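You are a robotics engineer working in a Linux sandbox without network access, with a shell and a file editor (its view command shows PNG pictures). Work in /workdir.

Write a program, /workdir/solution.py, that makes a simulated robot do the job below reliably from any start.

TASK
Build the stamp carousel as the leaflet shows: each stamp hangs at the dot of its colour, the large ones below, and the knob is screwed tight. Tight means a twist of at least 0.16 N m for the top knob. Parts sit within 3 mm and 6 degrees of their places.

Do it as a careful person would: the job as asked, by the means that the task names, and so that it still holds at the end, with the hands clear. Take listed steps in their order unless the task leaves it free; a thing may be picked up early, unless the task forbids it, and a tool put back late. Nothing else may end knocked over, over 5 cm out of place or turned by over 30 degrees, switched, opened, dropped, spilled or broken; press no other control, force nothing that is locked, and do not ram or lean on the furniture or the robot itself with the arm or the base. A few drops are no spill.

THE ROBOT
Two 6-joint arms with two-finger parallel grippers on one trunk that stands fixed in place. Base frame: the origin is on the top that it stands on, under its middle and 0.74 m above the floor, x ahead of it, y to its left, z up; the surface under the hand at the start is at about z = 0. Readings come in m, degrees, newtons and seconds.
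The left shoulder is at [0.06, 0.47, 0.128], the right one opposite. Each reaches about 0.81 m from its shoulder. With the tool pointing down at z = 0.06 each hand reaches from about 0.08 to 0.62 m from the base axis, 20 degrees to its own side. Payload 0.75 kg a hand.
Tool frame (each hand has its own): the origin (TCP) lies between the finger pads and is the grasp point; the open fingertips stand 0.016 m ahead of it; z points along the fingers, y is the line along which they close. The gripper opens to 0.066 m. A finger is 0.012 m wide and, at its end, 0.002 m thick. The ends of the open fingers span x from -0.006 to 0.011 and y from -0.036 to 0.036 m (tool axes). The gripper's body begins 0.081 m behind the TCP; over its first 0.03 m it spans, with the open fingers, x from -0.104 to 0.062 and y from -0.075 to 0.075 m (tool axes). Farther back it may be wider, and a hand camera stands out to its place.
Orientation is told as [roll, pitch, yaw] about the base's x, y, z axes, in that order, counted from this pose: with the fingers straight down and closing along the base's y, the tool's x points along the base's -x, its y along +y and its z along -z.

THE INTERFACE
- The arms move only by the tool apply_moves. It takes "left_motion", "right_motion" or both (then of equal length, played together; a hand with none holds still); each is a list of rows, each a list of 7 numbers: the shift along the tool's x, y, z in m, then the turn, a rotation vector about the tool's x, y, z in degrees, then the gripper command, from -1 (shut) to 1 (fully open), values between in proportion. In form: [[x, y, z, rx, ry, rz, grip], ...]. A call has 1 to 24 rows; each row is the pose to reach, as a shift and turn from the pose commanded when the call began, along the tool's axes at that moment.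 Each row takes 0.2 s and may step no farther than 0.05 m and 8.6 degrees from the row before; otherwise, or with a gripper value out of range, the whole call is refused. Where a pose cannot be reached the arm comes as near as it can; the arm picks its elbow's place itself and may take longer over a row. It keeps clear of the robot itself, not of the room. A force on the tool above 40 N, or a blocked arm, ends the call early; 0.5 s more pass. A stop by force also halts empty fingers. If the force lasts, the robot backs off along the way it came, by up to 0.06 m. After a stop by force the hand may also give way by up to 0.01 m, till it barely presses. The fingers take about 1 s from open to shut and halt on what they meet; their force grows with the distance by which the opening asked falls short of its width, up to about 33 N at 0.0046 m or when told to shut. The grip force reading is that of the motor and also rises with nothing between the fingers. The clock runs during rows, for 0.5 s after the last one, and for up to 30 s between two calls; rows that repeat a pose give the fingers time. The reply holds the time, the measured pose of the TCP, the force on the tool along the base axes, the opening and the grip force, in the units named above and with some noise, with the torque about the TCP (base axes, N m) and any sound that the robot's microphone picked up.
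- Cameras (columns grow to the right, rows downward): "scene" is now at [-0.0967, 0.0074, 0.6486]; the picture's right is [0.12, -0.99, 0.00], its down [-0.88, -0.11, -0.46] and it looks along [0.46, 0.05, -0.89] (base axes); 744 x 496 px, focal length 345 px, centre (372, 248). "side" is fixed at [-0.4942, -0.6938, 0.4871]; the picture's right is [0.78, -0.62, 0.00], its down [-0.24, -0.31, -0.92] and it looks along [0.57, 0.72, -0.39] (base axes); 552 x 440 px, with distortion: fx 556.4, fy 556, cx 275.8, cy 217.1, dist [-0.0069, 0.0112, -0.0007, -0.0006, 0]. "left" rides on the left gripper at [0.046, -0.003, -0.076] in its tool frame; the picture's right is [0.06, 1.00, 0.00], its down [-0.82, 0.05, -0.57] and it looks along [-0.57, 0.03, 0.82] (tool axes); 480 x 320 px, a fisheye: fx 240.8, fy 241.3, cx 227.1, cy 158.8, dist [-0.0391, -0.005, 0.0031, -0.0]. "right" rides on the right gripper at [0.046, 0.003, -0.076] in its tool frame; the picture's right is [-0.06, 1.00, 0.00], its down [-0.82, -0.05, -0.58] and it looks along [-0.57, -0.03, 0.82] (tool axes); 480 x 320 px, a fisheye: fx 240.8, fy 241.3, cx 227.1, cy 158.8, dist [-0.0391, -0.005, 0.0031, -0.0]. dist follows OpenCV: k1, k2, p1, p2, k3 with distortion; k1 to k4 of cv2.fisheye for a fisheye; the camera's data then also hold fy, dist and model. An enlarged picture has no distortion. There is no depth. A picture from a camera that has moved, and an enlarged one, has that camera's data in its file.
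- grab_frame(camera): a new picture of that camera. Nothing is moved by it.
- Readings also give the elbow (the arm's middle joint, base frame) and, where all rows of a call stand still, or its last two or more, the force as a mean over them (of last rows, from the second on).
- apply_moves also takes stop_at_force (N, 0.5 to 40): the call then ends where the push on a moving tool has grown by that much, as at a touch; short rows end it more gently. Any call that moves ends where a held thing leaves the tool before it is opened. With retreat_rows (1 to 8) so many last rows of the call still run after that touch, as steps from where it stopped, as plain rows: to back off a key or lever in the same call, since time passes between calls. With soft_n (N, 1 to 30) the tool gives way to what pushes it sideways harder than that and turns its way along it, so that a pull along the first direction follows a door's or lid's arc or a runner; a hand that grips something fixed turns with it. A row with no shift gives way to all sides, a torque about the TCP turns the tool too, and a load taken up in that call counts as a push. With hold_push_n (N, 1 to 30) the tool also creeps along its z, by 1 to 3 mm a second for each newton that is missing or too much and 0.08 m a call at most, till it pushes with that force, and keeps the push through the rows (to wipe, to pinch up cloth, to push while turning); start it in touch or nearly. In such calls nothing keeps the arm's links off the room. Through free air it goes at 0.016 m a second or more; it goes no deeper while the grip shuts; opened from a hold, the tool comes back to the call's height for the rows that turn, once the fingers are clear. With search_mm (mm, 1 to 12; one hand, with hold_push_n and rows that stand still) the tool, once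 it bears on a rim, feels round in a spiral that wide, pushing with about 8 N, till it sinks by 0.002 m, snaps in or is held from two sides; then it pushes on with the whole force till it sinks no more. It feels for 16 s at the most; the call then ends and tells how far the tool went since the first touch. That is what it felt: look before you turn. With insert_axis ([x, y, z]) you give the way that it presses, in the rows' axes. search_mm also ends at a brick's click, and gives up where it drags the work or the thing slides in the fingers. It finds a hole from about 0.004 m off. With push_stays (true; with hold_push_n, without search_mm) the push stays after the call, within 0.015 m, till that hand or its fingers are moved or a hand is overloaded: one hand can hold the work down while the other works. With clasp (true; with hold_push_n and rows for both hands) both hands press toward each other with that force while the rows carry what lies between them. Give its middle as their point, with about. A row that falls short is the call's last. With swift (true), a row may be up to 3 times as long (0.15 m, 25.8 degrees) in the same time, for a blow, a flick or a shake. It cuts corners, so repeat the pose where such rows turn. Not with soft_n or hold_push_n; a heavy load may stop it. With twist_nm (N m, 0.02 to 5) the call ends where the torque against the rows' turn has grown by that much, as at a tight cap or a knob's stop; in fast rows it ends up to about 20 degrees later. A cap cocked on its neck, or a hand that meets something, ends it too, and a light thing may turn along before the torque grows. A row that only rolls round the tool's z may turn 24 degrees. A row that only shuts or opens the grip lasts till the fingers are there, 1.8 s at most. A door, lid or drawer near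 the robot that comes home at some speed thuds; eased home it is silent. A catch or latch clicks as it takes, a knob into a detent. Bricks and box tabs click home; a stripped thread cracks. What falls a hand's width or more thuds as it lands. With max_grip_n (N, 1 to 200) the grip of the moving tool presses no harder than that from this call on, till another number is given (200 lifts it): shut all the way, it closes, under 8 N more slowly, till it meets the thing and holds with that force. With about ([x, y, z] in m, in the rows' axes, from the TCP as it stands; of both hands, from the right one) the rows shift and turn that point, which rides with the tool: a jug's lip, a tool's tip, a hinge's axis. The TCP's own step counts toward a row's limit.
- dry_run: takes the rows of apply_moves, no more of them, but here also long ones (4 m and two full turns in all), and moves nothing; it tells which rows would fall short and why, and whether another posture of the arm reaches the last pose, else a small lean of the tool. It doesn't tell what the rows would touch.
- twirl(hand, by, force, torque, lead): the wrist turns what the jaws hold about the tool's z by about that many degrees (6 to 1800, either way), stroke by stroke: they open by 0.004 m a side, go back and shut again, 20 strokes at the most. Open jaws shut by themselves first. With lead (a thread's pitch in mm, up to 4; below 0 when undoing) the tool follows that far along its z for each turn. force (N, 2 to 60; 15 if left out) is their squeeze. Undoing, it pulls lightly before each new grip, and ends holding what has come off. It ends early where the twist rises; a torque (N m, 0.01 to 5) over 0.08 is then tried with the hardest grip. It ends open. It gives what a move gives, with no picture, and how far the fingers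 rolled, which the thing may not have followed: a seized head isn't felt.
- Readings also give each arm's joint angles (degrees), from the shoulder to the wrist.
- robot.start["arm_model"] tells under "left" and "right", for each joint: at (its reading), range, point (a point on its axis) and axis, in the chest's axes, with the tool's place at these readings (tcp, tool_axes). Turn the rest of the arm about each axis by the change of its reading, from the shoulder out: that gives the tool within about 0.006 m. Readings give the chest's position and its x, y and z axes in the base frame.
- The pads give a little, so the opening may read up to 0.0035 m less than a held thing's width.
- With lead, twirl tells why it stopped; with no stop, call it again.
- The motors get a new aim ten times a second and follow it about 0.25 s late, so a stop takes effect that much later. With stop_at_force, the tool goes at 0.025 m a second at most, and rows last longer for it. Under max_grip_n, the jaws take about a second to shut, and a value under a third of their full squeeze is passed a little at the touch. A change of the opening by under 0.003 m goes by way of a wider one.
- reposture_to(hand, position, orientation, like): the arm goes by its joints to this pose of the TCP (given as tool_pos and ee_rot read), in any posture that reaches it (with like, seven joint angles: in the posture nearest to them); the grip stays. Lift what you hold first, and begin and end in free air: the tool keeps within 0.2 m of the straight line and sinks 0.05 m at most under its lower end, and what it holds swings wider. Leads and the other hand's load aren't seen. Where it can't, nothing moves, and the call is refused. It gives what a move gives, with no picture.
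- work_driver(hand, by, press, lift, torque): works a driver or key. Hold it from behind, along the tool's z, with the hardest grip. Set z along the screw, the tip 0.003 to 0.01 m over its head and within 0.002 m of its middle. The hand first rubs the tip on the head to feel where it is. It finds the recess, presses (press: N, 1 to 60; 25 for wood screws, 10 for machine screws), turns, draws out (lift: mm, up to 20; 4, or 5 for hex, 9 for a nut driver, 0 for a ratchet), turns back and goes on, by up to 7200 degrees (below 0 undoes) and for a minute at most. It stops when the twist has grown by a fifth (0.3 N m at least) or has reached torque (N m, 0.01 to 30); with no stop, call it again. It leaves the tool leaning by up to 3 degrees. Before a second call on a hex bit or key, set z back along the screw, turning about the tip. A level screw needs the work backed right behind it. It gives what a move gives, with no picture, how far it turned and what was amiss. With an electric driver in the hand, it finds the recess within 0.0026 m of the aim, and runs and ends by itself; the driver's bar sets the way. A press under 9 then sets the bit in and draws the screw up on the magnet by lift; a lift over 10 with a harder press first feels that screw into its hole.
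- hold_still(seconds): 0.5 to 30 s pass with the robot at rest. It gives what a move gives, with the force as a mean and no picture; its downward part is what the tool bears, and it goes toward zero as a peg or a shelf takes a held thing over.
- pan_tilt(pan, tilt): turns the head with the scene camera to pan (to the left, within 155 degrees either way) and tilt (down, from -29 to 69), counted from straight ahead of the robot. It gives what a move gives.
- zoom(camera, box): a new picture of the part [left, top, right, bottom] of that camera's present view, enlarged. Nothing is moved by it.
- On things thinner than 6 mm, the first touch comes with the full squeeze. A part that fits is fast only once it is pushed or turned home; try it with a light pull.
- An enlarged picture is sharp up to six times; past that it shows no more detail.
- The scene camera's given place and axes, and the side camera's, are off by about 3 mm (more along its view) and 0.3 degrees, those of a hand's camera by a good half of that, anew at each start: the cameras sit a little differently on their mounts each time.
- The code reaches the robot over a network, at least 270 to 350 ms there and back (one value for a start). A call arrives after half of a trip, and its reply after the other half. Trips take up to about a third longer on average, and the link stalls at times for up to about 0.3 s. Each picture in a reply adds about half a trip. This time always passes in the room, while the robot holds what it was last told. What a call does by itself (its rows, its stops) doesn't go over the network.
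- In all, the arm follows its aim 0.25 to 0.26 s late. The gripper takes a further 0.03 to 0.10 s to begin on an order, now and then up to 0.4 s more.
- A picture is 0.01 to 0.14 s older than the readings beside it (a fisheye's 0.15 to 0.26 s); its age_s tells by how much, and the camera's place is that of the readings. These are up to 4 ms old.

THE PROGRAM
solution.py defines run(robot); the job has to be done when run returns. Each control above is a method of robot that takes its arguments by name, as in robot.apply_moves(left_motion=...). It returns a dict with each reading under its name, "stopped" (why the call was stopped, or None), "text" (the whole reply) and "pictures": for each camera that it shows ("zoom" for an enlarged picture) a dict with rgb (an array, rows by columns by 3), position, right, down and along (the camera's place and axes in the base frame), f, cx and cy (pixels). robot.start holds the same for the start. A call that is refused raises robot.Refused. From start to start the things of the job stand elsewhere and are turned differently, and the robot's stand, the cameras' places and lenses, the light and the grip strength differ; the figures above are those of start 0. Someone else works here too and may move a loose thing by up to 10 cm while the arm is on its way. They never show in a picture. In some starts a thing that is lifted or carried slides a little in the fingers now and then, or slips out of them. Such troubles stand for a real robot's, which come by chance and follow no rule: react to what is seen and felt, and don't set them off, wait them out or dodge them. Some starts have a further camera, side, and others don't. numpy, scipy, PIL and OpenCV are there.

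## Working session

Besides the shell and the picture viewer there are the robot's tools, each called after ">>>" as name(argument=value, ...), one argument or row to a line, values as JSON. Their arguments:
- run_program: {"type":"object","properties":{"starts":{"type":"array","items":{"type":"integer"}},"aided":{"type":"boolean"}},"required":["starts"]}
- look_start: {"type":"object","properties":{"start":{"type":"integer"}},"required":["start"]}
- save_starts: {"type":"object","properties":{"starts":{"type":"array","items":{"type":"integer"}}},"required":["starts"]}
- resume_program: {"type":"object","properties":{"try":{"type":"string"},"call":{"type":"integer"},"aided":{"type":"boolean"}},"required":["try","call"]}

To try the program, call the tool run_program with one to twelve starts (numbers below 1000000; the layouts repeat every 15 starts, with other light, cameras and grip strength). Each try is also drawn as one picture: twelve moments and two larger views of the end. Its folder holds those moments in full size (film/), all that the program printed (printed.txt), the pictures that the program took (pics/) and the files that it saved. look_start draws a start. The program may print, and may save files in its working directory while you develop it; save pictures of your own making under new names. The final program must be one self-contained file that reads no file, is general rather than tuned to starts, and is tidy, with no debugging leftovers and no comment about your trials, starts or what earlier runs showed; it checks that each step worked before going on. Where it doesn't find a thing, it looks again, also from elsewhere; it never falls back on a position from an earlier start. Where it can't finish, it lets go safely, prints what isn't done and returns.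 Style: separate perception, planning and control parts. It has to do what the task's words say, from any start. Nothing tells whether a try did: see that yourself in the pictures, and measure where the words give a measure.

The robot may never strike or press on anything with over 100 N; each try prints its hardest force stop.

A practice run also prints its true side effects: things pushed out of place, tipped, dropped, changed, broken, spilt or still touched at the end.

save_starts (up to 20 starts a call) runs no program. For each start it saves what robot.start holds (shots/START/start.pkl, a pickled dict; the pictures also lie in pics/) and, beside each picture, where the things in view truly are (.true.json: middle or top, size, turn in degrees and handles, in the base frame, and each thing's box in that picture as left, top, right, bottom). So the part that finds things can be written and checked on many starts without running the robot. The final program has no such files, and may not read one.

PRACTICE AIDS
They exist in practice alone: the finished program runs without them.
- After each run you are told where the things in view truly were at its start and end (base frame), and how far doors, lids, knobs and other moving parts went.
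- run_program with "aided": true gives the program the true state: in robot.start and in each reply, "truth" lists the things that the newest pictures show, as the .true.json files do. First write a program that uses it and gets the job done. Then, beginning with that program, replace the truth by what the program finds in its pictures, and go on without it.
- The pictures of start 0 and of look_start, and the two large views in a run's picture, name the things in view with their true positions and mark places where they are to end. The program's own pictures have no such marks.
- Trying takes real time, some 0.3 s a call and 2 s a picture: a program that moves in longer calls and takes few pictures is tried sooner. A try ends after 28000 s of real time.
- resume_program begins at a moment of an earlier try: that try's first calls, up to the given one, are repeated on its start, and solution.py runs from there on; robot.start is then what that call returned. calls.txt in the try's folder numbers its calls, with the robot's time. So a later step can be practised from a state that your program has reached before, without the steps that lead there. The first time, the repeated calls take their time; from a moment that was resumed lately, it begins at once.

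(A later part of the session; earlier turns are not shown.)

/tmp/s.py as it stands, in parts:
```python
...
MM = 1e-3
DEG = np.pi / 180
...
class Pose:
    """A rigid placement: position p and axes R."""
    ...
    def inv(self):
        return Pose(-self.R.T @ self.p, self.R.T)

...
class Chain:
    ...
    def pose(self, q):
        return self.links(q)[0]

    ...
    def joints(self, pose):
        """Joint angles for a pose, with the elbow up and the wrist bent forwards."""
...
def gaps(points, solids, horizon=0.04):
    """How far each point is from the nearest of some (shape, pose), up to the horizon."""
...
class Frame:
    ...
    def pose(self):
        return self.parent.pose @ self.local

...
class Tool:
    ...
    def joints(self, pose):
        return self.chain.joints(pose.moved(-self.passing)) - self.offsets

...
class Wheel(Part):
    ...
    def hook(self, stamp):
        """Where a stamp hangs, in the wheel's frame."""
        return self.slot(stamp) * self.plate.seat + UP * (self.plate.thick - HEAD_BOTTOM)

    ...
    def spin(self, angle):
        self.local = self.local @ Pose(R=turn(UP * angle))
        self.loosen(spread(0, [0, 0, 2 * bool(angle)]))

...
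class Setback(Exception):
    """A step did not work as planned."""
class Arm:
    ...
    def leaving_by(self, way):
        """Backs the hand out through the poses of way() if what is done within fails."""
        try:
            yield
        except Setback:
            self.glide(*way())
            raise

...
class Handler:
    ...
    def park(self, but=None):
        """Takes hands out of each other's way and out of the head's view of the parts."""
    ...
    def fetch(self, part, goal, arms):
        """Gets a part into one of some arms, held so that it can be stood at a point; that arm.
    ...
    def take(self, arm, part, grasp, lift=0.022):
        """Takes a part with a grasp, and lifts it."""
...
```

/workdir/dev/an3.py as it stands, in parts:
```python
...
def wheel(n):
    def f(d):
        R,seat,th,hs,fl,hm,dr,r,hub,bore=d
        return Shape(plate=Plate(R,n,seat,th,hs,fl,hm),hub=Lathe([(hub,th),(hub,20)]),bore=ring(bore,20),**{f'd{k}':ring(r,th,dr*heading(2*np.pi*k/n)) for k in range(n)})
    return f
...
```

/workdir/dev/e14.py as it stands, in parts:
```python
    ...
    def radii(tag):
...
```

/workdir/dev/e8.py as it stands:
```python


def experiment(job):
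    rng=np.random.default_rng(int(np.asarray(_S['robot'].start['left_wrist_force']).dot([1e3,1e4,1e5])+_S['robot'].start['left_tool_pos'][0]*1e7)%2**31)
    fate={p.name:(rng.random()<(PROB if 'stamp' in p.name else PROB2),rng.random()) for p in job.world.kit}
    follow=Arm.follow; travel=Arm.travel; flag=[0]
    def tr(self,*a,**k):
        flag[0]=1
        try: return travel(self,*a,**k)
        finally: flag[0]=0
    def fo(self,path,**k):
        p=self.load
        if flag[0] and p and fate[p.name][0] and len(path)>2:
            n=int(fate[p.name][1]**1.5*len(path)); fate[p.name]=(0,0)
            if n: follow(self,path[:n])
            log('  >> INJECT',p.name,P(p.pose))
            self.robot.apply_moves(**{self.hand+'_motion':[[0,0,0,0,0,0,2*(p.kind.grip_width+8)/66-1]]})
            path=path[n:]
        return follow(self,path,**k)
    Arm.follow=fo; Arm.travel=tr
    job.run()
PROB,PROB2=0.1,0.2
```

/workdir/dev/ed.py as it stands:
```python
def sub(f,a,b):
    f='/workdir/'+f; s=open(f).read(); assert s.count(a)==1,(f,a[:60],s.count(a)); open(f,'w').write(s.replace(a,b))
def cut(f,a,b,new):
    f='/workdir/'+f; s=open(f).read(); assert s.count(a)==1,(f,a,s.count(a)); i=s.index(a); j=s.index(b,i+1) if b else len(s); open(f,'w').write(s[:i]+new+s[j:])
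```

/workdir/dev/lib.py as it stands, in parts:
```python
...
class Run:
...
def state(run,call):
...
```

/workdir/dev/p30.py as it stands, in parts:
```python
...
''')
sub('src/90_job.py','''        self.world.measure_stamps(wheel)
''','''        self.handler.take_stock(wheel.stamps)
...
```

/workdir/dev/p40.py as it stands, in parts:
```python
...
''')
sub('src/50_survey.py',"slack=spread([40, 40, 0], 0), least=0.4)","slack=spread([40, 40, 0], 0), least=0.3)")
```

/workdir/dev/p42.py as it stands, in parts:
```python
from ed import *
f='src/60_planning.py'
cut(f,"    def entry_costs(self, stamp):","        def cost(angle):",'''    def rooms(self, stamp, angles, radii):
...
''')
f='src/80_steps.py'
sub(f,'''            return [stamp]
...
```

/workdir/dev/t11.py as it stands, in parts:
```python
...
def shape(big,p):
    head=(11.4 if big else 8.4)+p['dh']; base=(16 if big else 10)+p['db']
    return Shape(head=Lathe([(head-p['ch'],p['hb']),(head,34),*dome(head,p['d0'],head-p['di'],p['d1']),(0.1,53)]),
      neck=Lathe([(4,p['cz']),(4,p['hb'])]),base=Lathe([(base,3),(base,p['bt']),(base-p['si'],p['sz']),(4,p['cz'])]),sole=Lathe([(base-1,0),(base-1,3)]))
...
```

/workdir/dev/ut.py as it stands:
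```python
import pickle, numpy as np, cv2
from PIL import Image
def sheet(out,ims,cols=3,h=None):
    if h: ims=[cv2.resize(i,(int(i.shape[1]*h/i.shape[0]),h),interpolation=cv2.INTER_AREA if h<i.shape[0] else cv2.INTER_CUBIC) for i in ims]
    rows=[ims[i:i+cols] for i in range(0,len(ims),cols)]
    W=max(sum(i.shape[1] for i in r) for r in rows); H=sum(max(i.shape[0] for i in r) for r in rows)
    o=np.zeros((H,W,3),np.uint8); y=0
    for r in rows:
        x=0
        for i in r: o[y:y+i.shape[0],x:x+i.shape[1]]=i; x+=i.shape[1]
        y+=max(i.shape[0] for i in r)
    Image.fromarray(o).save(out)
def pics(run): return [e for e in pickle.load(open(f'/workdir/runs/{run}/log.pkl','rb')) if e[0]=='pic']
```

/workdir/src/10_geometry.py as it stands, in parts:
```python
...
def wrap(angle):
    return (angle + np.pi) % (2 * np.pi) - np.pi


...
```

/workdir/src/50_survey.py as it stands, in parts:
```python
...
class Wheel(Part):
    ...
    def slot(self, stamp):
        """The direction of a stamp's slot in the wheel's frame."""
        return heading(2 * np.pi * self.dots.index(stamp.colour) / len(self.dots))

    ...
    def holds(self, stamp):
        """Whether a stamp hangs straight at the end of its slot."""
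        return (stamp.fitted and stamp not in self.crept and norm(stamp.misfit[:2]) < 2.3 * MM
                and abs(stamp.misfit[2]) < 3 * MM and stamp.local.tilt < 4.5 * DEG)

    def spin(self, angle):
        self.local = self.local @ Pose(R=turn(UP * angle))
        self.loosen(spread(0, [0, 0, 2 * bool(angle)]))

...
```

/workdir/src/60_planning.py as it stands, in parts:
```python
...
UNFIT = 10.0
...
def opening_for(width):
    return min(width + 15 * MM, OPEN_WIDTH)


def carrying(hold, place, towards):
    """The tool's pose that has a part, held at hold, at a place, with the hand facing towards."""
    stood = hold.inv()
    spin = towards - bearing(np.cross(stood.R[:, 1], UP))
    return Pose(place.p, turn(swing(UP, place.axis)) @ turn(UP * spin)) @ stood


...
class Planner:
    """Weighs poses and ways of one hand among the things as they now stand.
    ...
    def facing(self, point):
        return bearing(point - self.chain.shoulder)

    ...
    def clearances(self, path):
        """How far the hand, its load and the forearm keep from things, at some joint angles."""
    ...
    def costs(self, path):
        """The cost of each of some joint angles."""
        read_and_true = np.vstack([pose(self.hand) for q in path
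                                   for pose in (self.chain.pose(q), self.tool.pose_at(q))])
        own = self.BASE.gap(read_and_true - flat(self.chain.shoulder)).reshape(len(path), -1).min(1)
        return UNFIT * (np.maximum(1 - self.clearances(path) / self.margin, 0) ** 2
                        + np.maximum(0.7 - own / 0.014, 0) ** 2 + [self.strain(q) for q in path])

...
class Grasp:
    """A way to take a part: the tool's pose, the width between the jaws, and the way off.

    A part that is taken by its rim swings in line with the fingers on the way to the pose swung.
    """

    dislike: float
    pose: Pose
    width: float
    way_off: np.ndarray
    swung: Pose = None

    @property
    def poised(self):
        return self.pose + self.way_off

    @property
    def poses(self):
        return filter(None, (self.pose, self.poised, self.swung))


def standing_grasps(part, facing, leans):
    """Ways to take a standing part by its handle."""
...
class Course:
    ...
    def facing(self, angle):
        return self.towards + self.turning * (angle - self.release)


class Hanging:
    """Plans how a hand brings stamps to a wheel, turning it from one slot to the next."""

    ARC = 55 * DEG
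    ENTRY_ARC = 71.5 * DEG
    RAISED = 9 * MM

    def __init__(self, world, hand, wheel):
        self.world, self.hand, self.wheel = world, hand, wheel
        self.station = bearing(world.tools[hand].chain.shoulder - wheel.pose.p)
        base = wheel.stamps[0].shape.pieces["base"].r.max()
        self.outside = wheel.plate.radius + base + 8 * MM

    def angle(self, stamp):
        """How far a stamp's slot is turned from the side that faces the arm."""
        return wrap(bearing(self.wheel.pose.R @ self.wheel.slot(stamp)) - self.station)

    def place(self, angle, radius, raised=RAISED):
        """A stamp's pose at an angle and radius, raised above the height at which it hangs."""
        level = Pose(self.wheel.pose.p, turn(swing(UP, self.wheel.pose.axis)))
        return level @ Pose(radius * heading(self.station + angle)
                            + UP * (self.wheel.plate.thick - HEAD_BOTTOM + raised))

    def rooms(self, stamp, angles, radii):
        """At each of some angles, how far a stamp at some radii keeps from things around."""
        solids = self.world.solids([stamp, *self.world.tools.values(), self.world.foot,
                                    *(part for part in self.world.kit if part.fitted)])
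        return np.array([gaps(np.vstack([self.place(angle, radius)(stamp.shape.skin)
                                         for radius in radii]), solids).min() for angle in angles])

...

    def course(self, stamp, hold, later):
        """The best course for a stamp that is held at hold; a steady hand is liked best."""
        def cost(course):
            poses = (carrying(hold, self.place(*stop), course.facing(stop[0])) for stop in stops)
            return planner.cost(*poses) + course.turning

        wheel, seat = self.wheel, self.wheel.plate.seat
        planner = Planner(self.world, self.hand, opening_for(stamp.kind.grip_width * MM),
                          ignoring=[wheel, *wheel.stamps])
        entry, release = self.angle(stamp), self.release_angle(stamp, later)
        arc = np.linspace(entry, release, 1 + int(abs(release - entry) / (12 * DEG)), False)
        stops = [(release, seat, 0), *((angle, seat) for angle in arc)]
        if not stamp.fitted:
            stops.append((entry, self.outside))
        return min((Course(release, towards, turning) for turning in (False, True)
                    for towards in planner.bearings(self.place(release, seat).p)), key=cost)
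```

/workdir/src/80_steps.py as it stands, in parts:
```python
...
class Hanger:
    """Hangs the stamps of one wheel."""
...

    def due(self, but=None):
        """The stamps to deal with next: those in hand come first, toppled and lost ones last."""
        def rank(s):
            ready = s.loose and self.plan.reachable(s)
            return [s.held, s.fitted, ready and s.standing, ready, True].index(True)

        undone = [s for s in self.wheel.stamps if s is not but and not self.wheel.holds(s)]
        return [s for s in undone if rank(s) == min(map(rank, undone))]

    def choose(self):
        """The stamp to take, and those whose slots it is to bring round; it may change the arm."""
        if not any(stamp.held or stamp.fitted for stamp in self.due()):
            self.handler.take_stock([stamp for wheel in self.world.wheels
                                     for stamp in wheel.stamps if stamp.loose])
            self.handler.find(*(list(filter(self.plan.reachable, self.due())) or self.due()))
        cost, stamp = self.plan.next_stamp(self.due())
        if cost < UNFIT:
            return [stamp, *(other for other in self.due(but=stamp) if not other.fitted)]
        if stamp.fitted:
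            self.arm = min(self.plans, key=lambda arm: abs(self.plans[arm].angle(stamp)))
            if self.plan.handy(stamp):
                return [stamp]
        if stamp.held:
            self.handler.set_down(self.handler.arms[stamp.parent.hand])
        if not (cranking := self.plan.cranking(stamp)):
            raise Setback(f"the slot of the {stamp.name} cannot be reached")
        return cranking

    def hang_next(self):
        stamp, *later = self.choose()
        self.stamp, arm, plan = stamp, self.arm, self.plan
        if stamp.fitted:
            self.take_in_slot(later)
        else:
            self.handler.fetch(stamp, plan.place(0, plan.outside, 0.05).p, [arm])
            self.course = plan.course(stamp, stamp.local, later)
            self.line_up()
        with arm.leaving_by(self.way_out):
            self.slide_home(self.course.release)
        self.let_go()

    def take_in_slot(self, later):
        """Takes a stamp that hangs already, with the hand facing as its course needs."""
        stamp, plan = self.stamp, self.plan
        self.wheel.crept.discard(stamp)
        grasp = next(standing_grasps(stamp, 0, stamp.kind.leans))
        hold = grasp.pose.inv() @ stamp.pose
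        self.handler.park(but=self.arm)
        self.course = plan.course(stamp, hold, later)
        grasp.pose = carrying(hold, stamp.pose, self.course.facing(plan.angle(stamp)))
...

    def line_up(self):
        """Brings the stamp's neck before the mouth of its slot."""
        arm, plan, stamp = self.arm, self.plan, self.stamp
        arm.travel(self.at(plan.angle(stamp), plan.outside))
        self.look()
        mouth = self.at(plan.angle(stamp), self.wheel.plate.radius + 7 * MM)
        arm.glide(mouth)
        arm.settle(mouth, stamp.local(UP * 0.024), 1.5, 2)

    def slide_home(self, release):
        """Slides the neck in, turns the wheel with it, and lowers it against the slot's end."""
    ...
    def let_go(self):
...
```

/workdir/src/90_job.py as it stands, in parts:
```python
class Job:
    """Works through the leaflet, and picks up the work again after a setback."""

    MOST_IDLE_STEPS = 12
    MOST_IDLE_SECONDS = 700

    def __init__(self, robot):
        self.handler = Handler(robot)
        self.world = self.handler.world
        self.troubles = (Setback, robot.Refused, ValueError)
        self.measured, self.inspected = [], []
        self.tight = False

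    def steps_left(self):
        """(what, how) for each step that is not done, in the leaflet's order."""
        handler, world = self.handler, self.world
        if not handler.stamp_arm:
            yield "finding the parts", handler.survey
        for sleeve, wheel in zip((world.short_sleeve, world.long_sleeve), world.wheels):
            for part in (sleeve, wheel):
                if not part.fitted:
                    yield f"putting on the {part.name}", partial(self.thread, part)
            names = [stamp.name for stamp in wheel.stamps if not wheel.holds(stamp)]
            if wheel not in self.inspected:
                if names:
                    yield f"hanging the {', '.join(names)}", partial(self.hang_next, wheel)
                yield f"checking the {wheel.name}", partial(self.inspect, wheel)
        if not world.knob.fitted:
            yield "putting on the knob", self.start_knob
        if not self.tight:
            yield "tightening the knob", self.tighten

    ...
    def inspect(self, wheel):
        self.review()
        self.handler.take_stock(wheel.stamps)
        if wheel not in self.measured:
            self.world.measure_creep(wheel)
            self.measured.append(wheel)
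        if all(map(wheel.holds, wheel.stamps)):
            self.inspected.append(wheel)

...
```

```bash
cd /workdir/dev && cat > t32.py <<'E'
from lib import *
import time
rng=np.random.default_rng(int(sys.argv[1]))
class H:
    def __init__(s,j): s.world=j.world; s.arms=j.handler.arms; s.stamp_arm=j.handler.stamp_arm
    def take_stock(s,*a): pass
    def find(s,*a): pass
    def set_down(s,arm): st=arm.load; st.place(s.world.table,home[st],np.zeros((6,6)))
for run in sys.argv[2:]:
  r=Run(run); calls=[e[1] for e in r.other if e[0]=='state']
  for which in (0,0,0,1):
    for c in calls:
        j=state(r,c); w=j.world; wheel=w.wheels[which]
        if wheel.fitted: break
    home={s:s.pose for s in wheel.stamps}; wheel.spin(rng.random()*6.3); out=[]; crept=False
    for step in range(40):
        if all(map(wheel.holds,wheel.stamps)):
            if crept: break
            crept=True; wheel.crept={wheel.stamps[k] for k in rng.choice(5,2)}
        h=Hanger(H(j),wheel)
        try: st,*later=h.choose()
        except Setback as e: out.append(str(e)); break
        plan=h.plan; g=next(standing_grasps(st,0,st.kind.leans)); was=st.fitted
        if not was:
            if rng.random()<0.3:
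                st.place(w.table,home[st]@st.kind.toppled[0],np.zeros((6,6))); out.append('x'+st.colour[:2]); continue
            st.place(w.table,home[st],np.zeros((6,6)));g=next(standing_grasps(st,0,st.kind.leans))
        hold=g.pose.inv()@st.pose
        if not was: st.place(h.arm.tool,hold,np.zeros((6,6)))
        co=plan.course(st,hold,later); entry=plan.angle(st)
        p=Planner(w,h.arm.hand,opening_for(st.kind.grip_width*MM),ignoring=[wheel,*wheel.stamps])
        Q=[p.tool.joints(carrying(hold,plan.place(a,wheel.plate.seat),co.facing(a))) for a in np.linspace(entry,co.release,25)]
        cl=p.clearances(Q).min()*1e3; cs=p.costs(Q).max()
        out.append('%s%s%s(%.0f>%.0f%s%s)'%('C'*was,'L'*(h.arm.hand=='left'),st.colour[:2],entry/DEG,co.release/DEG,'T'*co.turning,' !!%.0f/%.0f'%(cl,cs) if cs>2.5 else ''))
        wheel.spin(co.release-entry); st.place(wheel,Pose(wheel.hook(st)),np.zeros((6,6))); wheel.crept.discard(st)
    print(run[-2:],which,step,' '.join(out),flush=True)
E
(python3 t32.py 1 042_start78 042_start73 042_start81 > /tmp/a.txt 2>&1 &  python3 t32.py 2 042_start78 042_start76 042_start83 042_start84 > /tmp/b.txt 2>&1; wait); cat /tmp/a.txt /tmp/b.txt
```

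```text
78 0 13 bl(-1>22) xte pu(68>-22) pi(22>-22) re(23>-22) or(22>-22) ye(22>-22) gr(22>-22) xte te(23>23) Cte(23>23) Cgr(-23>22) Cye(-23>-23)
78 0 39 pu(-21>22) bl(-22>22) te(-22>22) xgr Cte(23>55) ye(-35>55) xor xre Cye(55>55) Cye(55>55) Cye(55>55) Cye(55>55) Cye(55>55) Cye(55>55) Cye(55>55) Cye(55>55) Cye(55>55) Cye(55>55) Cye(55>55) Cye(55>55) Cye(55>55) Cye(55>55) Cye(55>55) Cye(55>55) Cye(55>55) Cye(55>55) Cye(55>55) Cye(55>55) Cye(55>55) Cye(55>55) Cye(55>55) Cye(55>55) Cye(55>55) Cye(55>55) Cye(55>55) Cye(55>55) Cye(55>55) Cye(55>55) Cye(55>55) Cye(55>55)
78 0 17 xgr te(41>55) ye(-35>-42 !!3/5) Cye(-42>22T !!6/3) or(-23>22) re(-23>22) pi(-22>22) xpu Cpi(23>55) xbl pu(10>22) bl(-23>55) xgr gr(-35>-35) Cgr(-35>-35) Cgr(-35>22) Cye(-23>-23)
78 1 11 ye(-30>-35) xgr Cye(-35>35) re(-37>-55) Cre(-55>35) wh(-37>55) xbl bl(-17>35) gr(-37>-37) CLye(54>54) CLre(-18>-18)
73 0 14 pi(-7>22) pu(-23>22) bl(-22>22) te(-22>22) xgr Cte(23>50) ye(-40>22) or(-22>22) re(-23>-55T !!4/4) Cye(35>-45T) xgr gr(-0>-0) CLor(71>71 !!0/10) CLre(26>26)
73 0 15 or(18>-22) ye(23>-22) gr(22>-22) te(23>-22) xbl xpu Cgr(-68>50 !!0/10) Cor(-40>22) re(-22>22) pi(-23>22) pu(-22>22) xbl xbl bl(-22>-22) Cte(-68>-68 !!1/9)
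73 0 14 xye or(-23>22) re(-22>22) pi(-23>22) pu(-22>22) xbl Cpu(23>50) te(-40>22) gr(-22>22) ye(-23>-55T !!4/4) Cte(35>-45T) bl(-0>-0) CLgr(71>71 !!0/10) CLre(-64>-64)
73 1 12 bl(-23>-35) xwh Cbl(-35>35) gr(-37>-55) Cgr(-55>35) xye ye(-37>55) xre re(-17>35) wh(-37>-37) Cwh(-37>-37) CLgr(-19>-19)
81 0 17 re(-4>-22) xor xye Cre(-23>20) pi(-25>20) xpu Cpi(20>45) bl(-45>-22) Cbl(-22>22) te(-23>22) gr(-23>22) ye(-22>22) or(-23>55) Cpi(-35>45) pu(0>0) CLgr(26>26) CLor(-64>-64)
81 0 18 gr(-1>-22) te(23>-22) xbl pu(67>-55T) xpi xre Cpu(-55>55T) Cgr(-80>22T !!4/4) xye Cgr(23>45) xor ye(-0>22) or(-23>22) xre re(-22>22) pi(-22>45) bl(-45>-45) CLye(-19>-19)
81 0 15 bl(8>-22) pu(23>-22) pi(22>-22) re(22>-22) or(23>-22) xye xgr Cre(-68>55T) Cbl(-80>22T !!4/4) xte te(-22>22) gr(-23>22) ye(-22>-22) Cte(68>68) CLre(48>48)
81 1 8 ye(16>35) re(-37>-55) Cye(17>-35) gr(37>-55) bl(17>-35) wh(37>37) CLre(-91>-91) CLye(-19>-19)
78 0 19 xpi re(44>55) xpu Cre(55>-22) or(22>-22) ye(23>-22) xgr xte xgr gr(22>-22) bl(68>-22) xpu pu(22>-22) pi(23>55) Cbl(-35>22) te(-23>-23) Cte(-23>22) Cgr(-23>-23) CLor(51>51)
78 0 13 or(-16>22) re(-22>22) xpi Cre(23>55) pu(-35>55) bl(10>22) te(-23>22) gr(-23>22) ye(-22>55) Cre(-35>22) pi(-23>-23) Cor(68>68) CLye(-84>-84)
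78 0 3 xte xgr xbl the slot of the yellow large stamp cannot be reached
78 1 8 re(-4>-35) ye(37>55) Cre(-17>35) wh(-37>55) bl(-17>35) gr(-37>-37) Cgr(-37>-37) CLye(54>54)
76 0 10 ye(-7>22) or(-23>22) re(-22>22) pi(-22>22) pu(-23>22) bl(-22>22) te(-23>22) gr(-22>-22) CLor(48>48) CLre(3>3)
76 0 12 xre or(33>45) pi(-45>-55) Cor(35>-22) ye(22>-22) gr(23>-22) te(23>-22) bl(22>-22) pu(22>-45) re(45>45) CLye(-64>-64) CLgr(-19>-19)
76 0 17 xre xpi or(67>55) Cor(55>-22) xye xgr ye(22>-22) xte gr(23>-22) bl(68>22) pu(68>-22) pi(22>-22) re(23>55) Cbl(-80>22 !!-0/10) te(-23>-23) CLye(48>48) CLre(-42>-42)
76 1 12 gr(30>35) ye(-37>-55) Cgr(17>-35) xbl Cye(-107>35T) re(-37>55) wh(-17>35) xbl xbl bl(-37>-37) CLre(-92>-92) CLgr(52>52)
83 0 23 xor xye re(-51>-22) Cre(-23>22) xpi Cre(22>45) xpu pi(0>22) Cpi(22>45) bl(-45>-22) Cbl(-23>22) te(-23>22) xgr gr(-23>22) ye(-22>22) or(-22>55) Cpi(-35>22) xpu xpu xpu pu(-23>-23) CLor(-95>-95) CLgr(-5>-5)
83 0 18 xte bl(30>45) gr(-45>-55) Cbl(35>-22) xpu xpi Cbl(-22>45) Cgr(-45>22) ye(-23>22) or(-23>22) xre xre re(-22>22) pi(-22>22) pu(-22>45) te(-45>-45) CLgr(63>63) CLor(-27>-27)
83 0 14 or(8>22) re(-22>22) xpi Cre(22>45) xpu Cor(90>-22) ye(22>-22) gr(22>-22) te(23>-22) bl(22>-22) pu(22>-22) pi(22>22) CLgr(-5>-5) CLye(-50>-50)
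83 1 11 gr(-27>-35) bl(37>55) Cgr(-17>35) ye(-37>55) xre Cye(55>-55T) Cbl(89>-35T) wh(37>-35) re(37>37) Cwh(-35>-35) CLgr(-27>-27)
84 0 18 pi(-10>22) xpu xre xbl Cpi(22>-38) or(52>22) ye(67>-22) xgr xte gr(23>-22) te(23>-22) xbl bl(22>-22) pu(22>-45) xre re(45>45) Cor(90>90) CLgr(-25>-25)
84 0 14 xgr te(37>45) ye(-45>-55) Cte(35>-22) bl(23>-22) pu(23>-22) pi(22>-22) xre xor re(22>-22) or(22>-45) gr(45>45) Cgr(45>45) Cte(90>90)
84 0 15 gr(7>-22) xte xbl ye(-68>22T) xor re(-67>-22T) pi(-68>22T) xpu pu(-22>22) bl(-23>22) te(-22>55) Cye(-35>45) or(-0>-0) Cor(-0>-0) Cgr(90>90)
84 1 13 xre xwh xre re(4>35) Cre(35>-35) ye(37>55) Cye(55>-35) xgr gr(37>-55) bl(17>-35) wh(37>37) Cbl(-35>-35) CLre(-96>-96)
```

```bash
cd /workdir/dev && grep -n -A3 "^def wrap" ../src/10_geometry.py; cat > p43.py <<'E'
from ed import *
f='src/60_planning.py'
cut(f,'class Hanging:','    def __init__(self, world, hand, wheel):','''class Hanging:
    """Plans how a hand brings stamps to a wheel, turning it from one slot to the next.

    Its lists of costs are for the TURNS by which the wheel may be turned from how it stands.
    """

    TURNS = np.arange(0, 360, 2.5) * DEG
    ANGLES = np.arange(-110, 111, 5) * DEG
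    LEAVING_ARC, ENTRY_ARC, TAKING_ARC = 56 * DEG, 71.5 * DEG, 110 * DEG
    CRANKING_COST = 3.0
    RAISED = 9 * MM

''')
cut(f,"    def rooms(self, stamp, angles, radii):","    def course(",'''    def crowding(self, stamp, *radii):
        """At each of the ANGLES, the cost of a stamp's nearness to things, at some radii."""
        solids = self.world.solids([stamp, *self.world.tools.values(), self.world.foot,
                                    *(part for part in self.world.kit if part.fitted)])
        rooms = [gaps(np.vstack([self.place(angle, radius)(stamp.shape.skin) for radius in radii]),
                      solids).min() for angle in self.ANGLES]
        return UNFIT * np.maximum(1 - (np.array(rooms) - 0.003) / 0.009, 0) ** 2

    def by_turns(self, stamp, crowding, arc):
        angles = wrap(self.angle(stamp) + self.TURNS)
        costs = np.interp(angles, self.ANGLES, crowding) + angles ** 2
        return np.where(abs(angles) < arc, costs, np.inf)

    def entering(self, stamp):
        """The costs of bringing a stamp up to its slot."""
        crowding = self.crowding(stamp, self.outside, self.wheel.plate.radius)
        costs = self.by_turns(stamp, crowding, self.ENTRY_ARC)
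        return np.where(costs < UNFIT, costs, np.inf)

    def taking_and_leaving(self, stamp):
        """The costs of leading a stamp in its slot round to the arm's side, and away from there."""
        crowding = self.crowding(stamp, self.wheel.plate.seat)
        on_the_way = [crowding[self.ANGLES * (self.ANGLES - end) <= 0].max() for end in self.ANGLES]
        return [self.by_turns(stamp, on_the_way, arc) for arc in (self.TAKING_ARC, self.LEAVING_ARC)]

    def efforts(self, due):
        """The costs of going on with each stamp; those not due serve to turn the wheel by.

        A stamp in hand comes first, toppled and lost ones last.
        """
        efforts = {}
        for s in due:
            rank = [s.held, s.fitted, s.loose and s.standing, s.loose, True].index(True)
            costs = self.taking_and_leaving(s)[0] if s.fitted else self.entering(s)
            efforts[s] = 3 * UNFIT * rank + costs
        cranks = [(s, *self.taking_and_leaving(s)) for s in self.wheel.stamps if s not in due]
        for crank, taking, leaving in 3 * cranks:
            efforts[crank] = taking + self.CRANKING_COST + np.min(leaving + list(efforts.values()))
        return efforts

    def release_angle(self, stamp):
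        """The angle to which to turn a stamp's slot so that the work can best go on."""
        later = [other for other in self.wheel.due if other is not stamp]
        if not later:
            return self.angle(stamp)
        onward = np.min(list(self.efforts(later).values()), axis=0, initial=20 * UNFIT)
        best = np.argmin(self.taking_and_leaving(stamp)[1] + onward)
        return wrap(self.angle(stamp) + self.TURNS[best])

''')
sub(f,"def course(self, stamp, hold, later):","def course(self, stamp, hold):")
sub(f,"self.release_angle(stamp, later)","self.release_angle(stamp)")
f='src/50_survey.py'
sub(f,'''    def spin(self, angle):''','''    @property
    def due(self):
        return [stamp for stamp in self.stamps if not self.holds(stamp)]

    def spin(self, angle):''')
f='src/90_job.py'
sub(f,'''            names = [stamp.name for stamp in wheel.stamps if not wheel.holds(stamp)]
            if wheel not in self.inspected:
                if names:
''','''            if wheel not in self.inspected:
                if names := [stamp.name for stamp in wheel.due]:
''')
sub(f,"        if all(map(wheel.holds, wheel.stamps)):","        if not wheel.due:")
f='src/80_steps.py'
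cut(f,"    def due(self, but=None):","    def line_up(self):",'''    def choose(self):
        """Settles the stamp to go on with, and the arm; either arm may put a hung stamp right."""
        due = self.wheel.due
        if not any(stamp.held or stamp.fitted for stamp in due):
            self.handler.take_stock([stamp for wheel in self.world.wheels
                                     for stamp in wheel.stamps if stamp.loose])
            self.handler.find(*due)
        cost, self.arm, self.stamp = min(
            ((costs[0], arm, stamp) for arm, plan in self.plans.items()
             for stamp, costs in plan.efforts(due).items()
             if arm is self.arm or (stamp.fitted and stamp in due)), key=lambda choice: choice[0])
        if cost == np.inf:
            raise Setback(f"no free slot of the {self.wheel.name} can be reached")

    def hang_next(self):
        self.choose()
        arm, plan, stamp = self.arm, self.plan, self.stamp
        if arm.load and arm.load is not stamp:
            self.handler.set_down(arm)
        if stamp.fitted:
            self.take_in_slot()
        else:
            self.handler.fetch(stamp, plan.place(0, plan.outside, 0.05).p, [arm])
            self.course = plan.course(stamp, stamp.local)
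            self.line_up()
        with arm.leaving_by(self.way_out):
            self.slide_home(self.course.release)
        self.let_go()

    def take_in_slot(self):
        """Takes a stamp that hangs already, with the hand facing as its course needs."""
        stamp, plan = self.stamp, self.plan
        self.wheel.crept.discard(stamp)
        grasp = next(standing_grasps(stamp, 0, stamp.kind.leans))
        hold = grasp.pose.inv() @ stamp.pose
        self.handler.park(but=self.arm)
        self.course = plan.course(stamp, hold)
        grasp.pose = carrying(hold, stamp.pose, self.course.facing(plan.angle(stamp)))
        self.handler.take(self.arm, stamp, grasp, lift=6 * MM)

''')
E
python3 p43.py; sed -i 's/try: st,\*later=h.choose()/try: t0=time.time(); h.choose(); st=h.stamp; T.append(time.time()-t0)/; s/plan.course(st,hold,later)/plan.course(st,hold)/; s/^class H:/T=[]\nclass H:/' t32.py; echo "print(np.mean(T))" >> t32.py
(python3 t32.py 1 042_start78 042_start73 042_start81 > /tmp/a.txt 2>&1 &  python3 t32.py 2 042_start78 042_start76 042_start84 > /tmp/b.txt 2>&1; wait); cat /tmp/a.txt /tmp/b.txt; cd ..; python3 dev/lint.py | grep -v "^attrs"
```

```text
52:def wrap(angle):
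53-    return (angle + np.pi) % (2 * np.pi) - np.pi
54-
55-
78 0 12 bl(-1>22) xte pu(67>-23) pi(22>-23) re(22>-23) or(22>-23) ye(22>-23) gr(22>-23) xte te(22>22) Cte(22>47) Cye(-43>-43 !!4/4)
78 0 18 pu(-21>21) bl(-24>21) te(-24>21) xgr Cte(21>54) ye(-36>21) xor Cye(21>54) xre Cye(54>-44T !!4/4) Cbl(91>-41T) pi(49>-24) xre re(21>-24) or(21>-41T) gr(49>49) Cgr(49>21) CLre(49>49)
78 0 15 xbl xte pu(55>-22) pi(23>-22) xre or(68>-22) ye(23>-22) gr(23>-22) te(23>-22) xbl bl(23>-22) Cpu(23>-42T !!5/4) re(48>48) Cre(48>-22) Cor(23>23)
78 1 9 ye(-20>-35) gr(37>-36) xbl Cye(-108>35T) re(-37>35) wh(-37>36) bl(-36>-36) Cbl(-36>36) Cgr(-36>-36)
73 0 17 re(-3>22) pi(-23>22) pu(-23>22) xbl Cpu(22>52) te(-38>22) xgr Cte(22>52) xye Cte(52>-55T !!5/4) Cpi(80>-45T) or(45>-23) ye(22>-23) gr(22>-45T) bl(45>45) CLor(26>-44) CLgr(46>46)
73 0 15 or(-8>22) re(-23>22) pi(-23>22) xpu Cpi(22>52) xbl Cre(97>-46T) ye(44>-23) gr(22>-23) te(22>-23) xbl bl(22>-23) pu(22>22) CLye(2>-23) CLgr(22>22)
73 0 15 xbl te(-23>22) gr(-23>22) ye(-23>22) or(-23>22) re(-23>22) xpi Cre(22>52) pu(-38>22) xbl bl(-23>-46) xpi pi(44>44) CLye(-20>45) CLre(-45>-45)
73 1 12 bl(24>36) gr(-36>37) xye Cbl(109>-36T) wh(36>-37) xre xre re(35>-35) xye ye(37>37) Cre(-35>-55) Cgr(89>89)
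81 0 11 te(13>-22) bl(23>-22) pu(23>-22) pi(23>-22) re(23>-22) or(23>-22) ye(23>-22) xgr gr(23>23) CLre(49>-23T) CLor(22>22)
81 0 13 xre xpi or(69>-23) ye(22>-23) xgr te(67>-23) bl(22>-23) pu(22>-23) pi(22>-23) re(22>-46) Cye(44>-23) gr(22>22) Cgr(22>22)
81 0 15 pi(18>-22) re(23>-22) xor xye Cre(-22>46) xpu Cpi(1>46) bl(-44>23) te(-22>23) gr(-22>23) ye(-22>23) or(-22>23) Cre(-22>46) pu(-44>-44) CLgr(-18>-18)
81 1 12 gr(24>-36) bl(36>-36) wh(36>-37) xre Cwh(-37>56) Cgr(-88>37T) ye(-35>35) xre xre re(-37>-37) Cre(-37>-55) Cgr(89>89)
0.34986325880376307
78 0 20 xpi re(44>-23) xor ye(67>-23) gr(22>-23) xte xbl Cgr(-23>22) Cye(-23>49) Cre(-41>54 !!4/4) xpu pi(9>22) pu(-23>22) xbl bl(-23>22) te(-23>49) Cye(-41>22T) or(-23>-23) Cor(-23>-41) Cgr(49>49)
78 0 12 or(-16>21) re(-24>21) xpi Cre(21>-41T) ye(49>-24) gr(21>-24) te(21>-24) bl(21>-24) pu(21>-24) pi(21>21) CLye(-40>22) CLor(-23>-23)
78 0 13 xte xgr xbl te(20>-42T !!5/4) pu(48>-22) pi(23>-22) re(23>-22) or(23>-22) ye(23>-22) gr(23>-42T !!5/4) bl(48>48) CLor(31>-22) CLye(23>23)
78 1 7 re(-2>36) wh(-36>36) bl(-36>37) gr(-35>35) ye(-37>-37) Cgr(35>35) Cye(-37>-37)
76 0 12 xpi xre pi(-15>22) pu(-23>22) bl(-23>22) te(-23>22) gr(-23>22) ye(-23>22) or(-23>22) re(-23>-23) Cye(67>-23) Cgr(22>22)
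76 0 16 xre xpi or(67>-23) xye xgr ye(22>-45) xte gr(-0>-45) bl(45>-23) pu(22>-23) pi(22>-23) re(22>-45) Cye(45>-45) te(45>45) CLre(26>-44) CLye(46>46)
76 0 22 te(-6>22) gr(-23>22) xye Cgr(22>-46) bl(44>-23) pu(22>-23) xpi xre Cbl(-68>44T !!1/9) Cgr(-46>47) or(-43>22) re(-23>22) xpi xpi xpi pi(-23>-23) Cre(22>-46) xye xye ye(44>44) Cor(-1>-23) Cye(22>22)
76 1 11 xbl wh(67>-36T) re(36>-36) ye(36>-37) xgr xgr xgr gr(35>-35) bl(37>37) CLre(-18>-56) Cgr(-72>-72)
84 0 15 pu(-21>24) bl(-21>24) xte xgr Cbl(24>-44) pi(46>-21) re(24>-21) xor xye or(24>-21) ye(24>-21) gr(24>-21) te(24>24) Cgr(-21>46) Cor(-44>-44)
84 0 13 re(-15>22) pi(-23>22) xpu xbl Cpi(22>-38) or(52>-25) ye(20>-23) gr(22>-23) te(22>-23) bl(22>-23) pu(22>22) CLye(-3>-23) CLgr(22>22)
84 0 16 bl(-23>22) te(-23>22) gr(-23>22) xye or(-68>22T) re(-23>22) pi(-23>22) xpu pu(-23>45) Cte(-45>45) xye xye xye ye(-45>-45) Cgr(-0>-23) Cte(22>22)
84 1 10 xbl wh(47>-35) re(37>-36) xye ye(36>-36) gr(36>-37) xbl bl(35>35) CLre(-25>-55) Cgr(-67>-67)
0.34798581300381415
unused globals set()
defs unused []
long [(1730, 101)]
```

```bash
cd /workdir/dev && cat > p44.py <<'E'
from ed import *
f='src/60_planning.py'
sub(f,'''        """The angle to which to turn a stamp's slot so that the work can best go on."""
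        later = [other for other in self.wheel.due if other is not stamp]
        if not later:
            return self.angle(stamp)
''','''        """The angle to which to turn a stamp's slot so that the work can best go on."""
        later = [other for other in self.wheel.due if other is not stamp]
        if stamp in self.wheel.due and all(other.fitted for other in later):
            return self.angle(stamp)
''')
sub(f,'''        on_the_way = [crowding[self.ANGLES * (self.ANGLES - end) <= 0].max() for end in self.ANGLES]
        return [self.by_turns(stamp, on_the_way, arc) for''','''        worst = [crowding[self.ANGLES * (self.ANGLES - end) <= 0].max() for end in self.ANGLES]
        return [self.by_turns(stamp, worst, arc) for''')
f='src/80_steps.py'
sub(f,'''        self.wheel.crept.discard(stamp)
        grasp =''','''        grasp =''')
sub(f,'''        self.handler.take(self.arm, stamp, grasp, lift''','''        self.wheel.crept.discard(stamp)
        self.handler.take(self.arm, stamp, grasp, lift''')
sub('src/90_job.py','MOST_IDLE_SECONDS = 700','MOST_IDLE_SECONDS = 1500')
E
python3 p44.py; cd ..; python3 dev/lint.py | grep -v "^attrs"; sed 's/^PROB,PROB2=.*/PROB,PROB2=0.25,0/' dev/e8.py > dev/e18.py; ./mk dev/e18.py; cat mk; df -h /workdir | tail -1
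```

```text
unused globals set()
defs unused []
long []
#!/bin/bash
cd /workdir; cat src/*.py $1 dev/hook.py > solution.py; python3 -m py_compile solution.py; date
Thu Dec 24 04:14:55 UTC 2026
/dev/vda        252G   13G   69G  16% /
```

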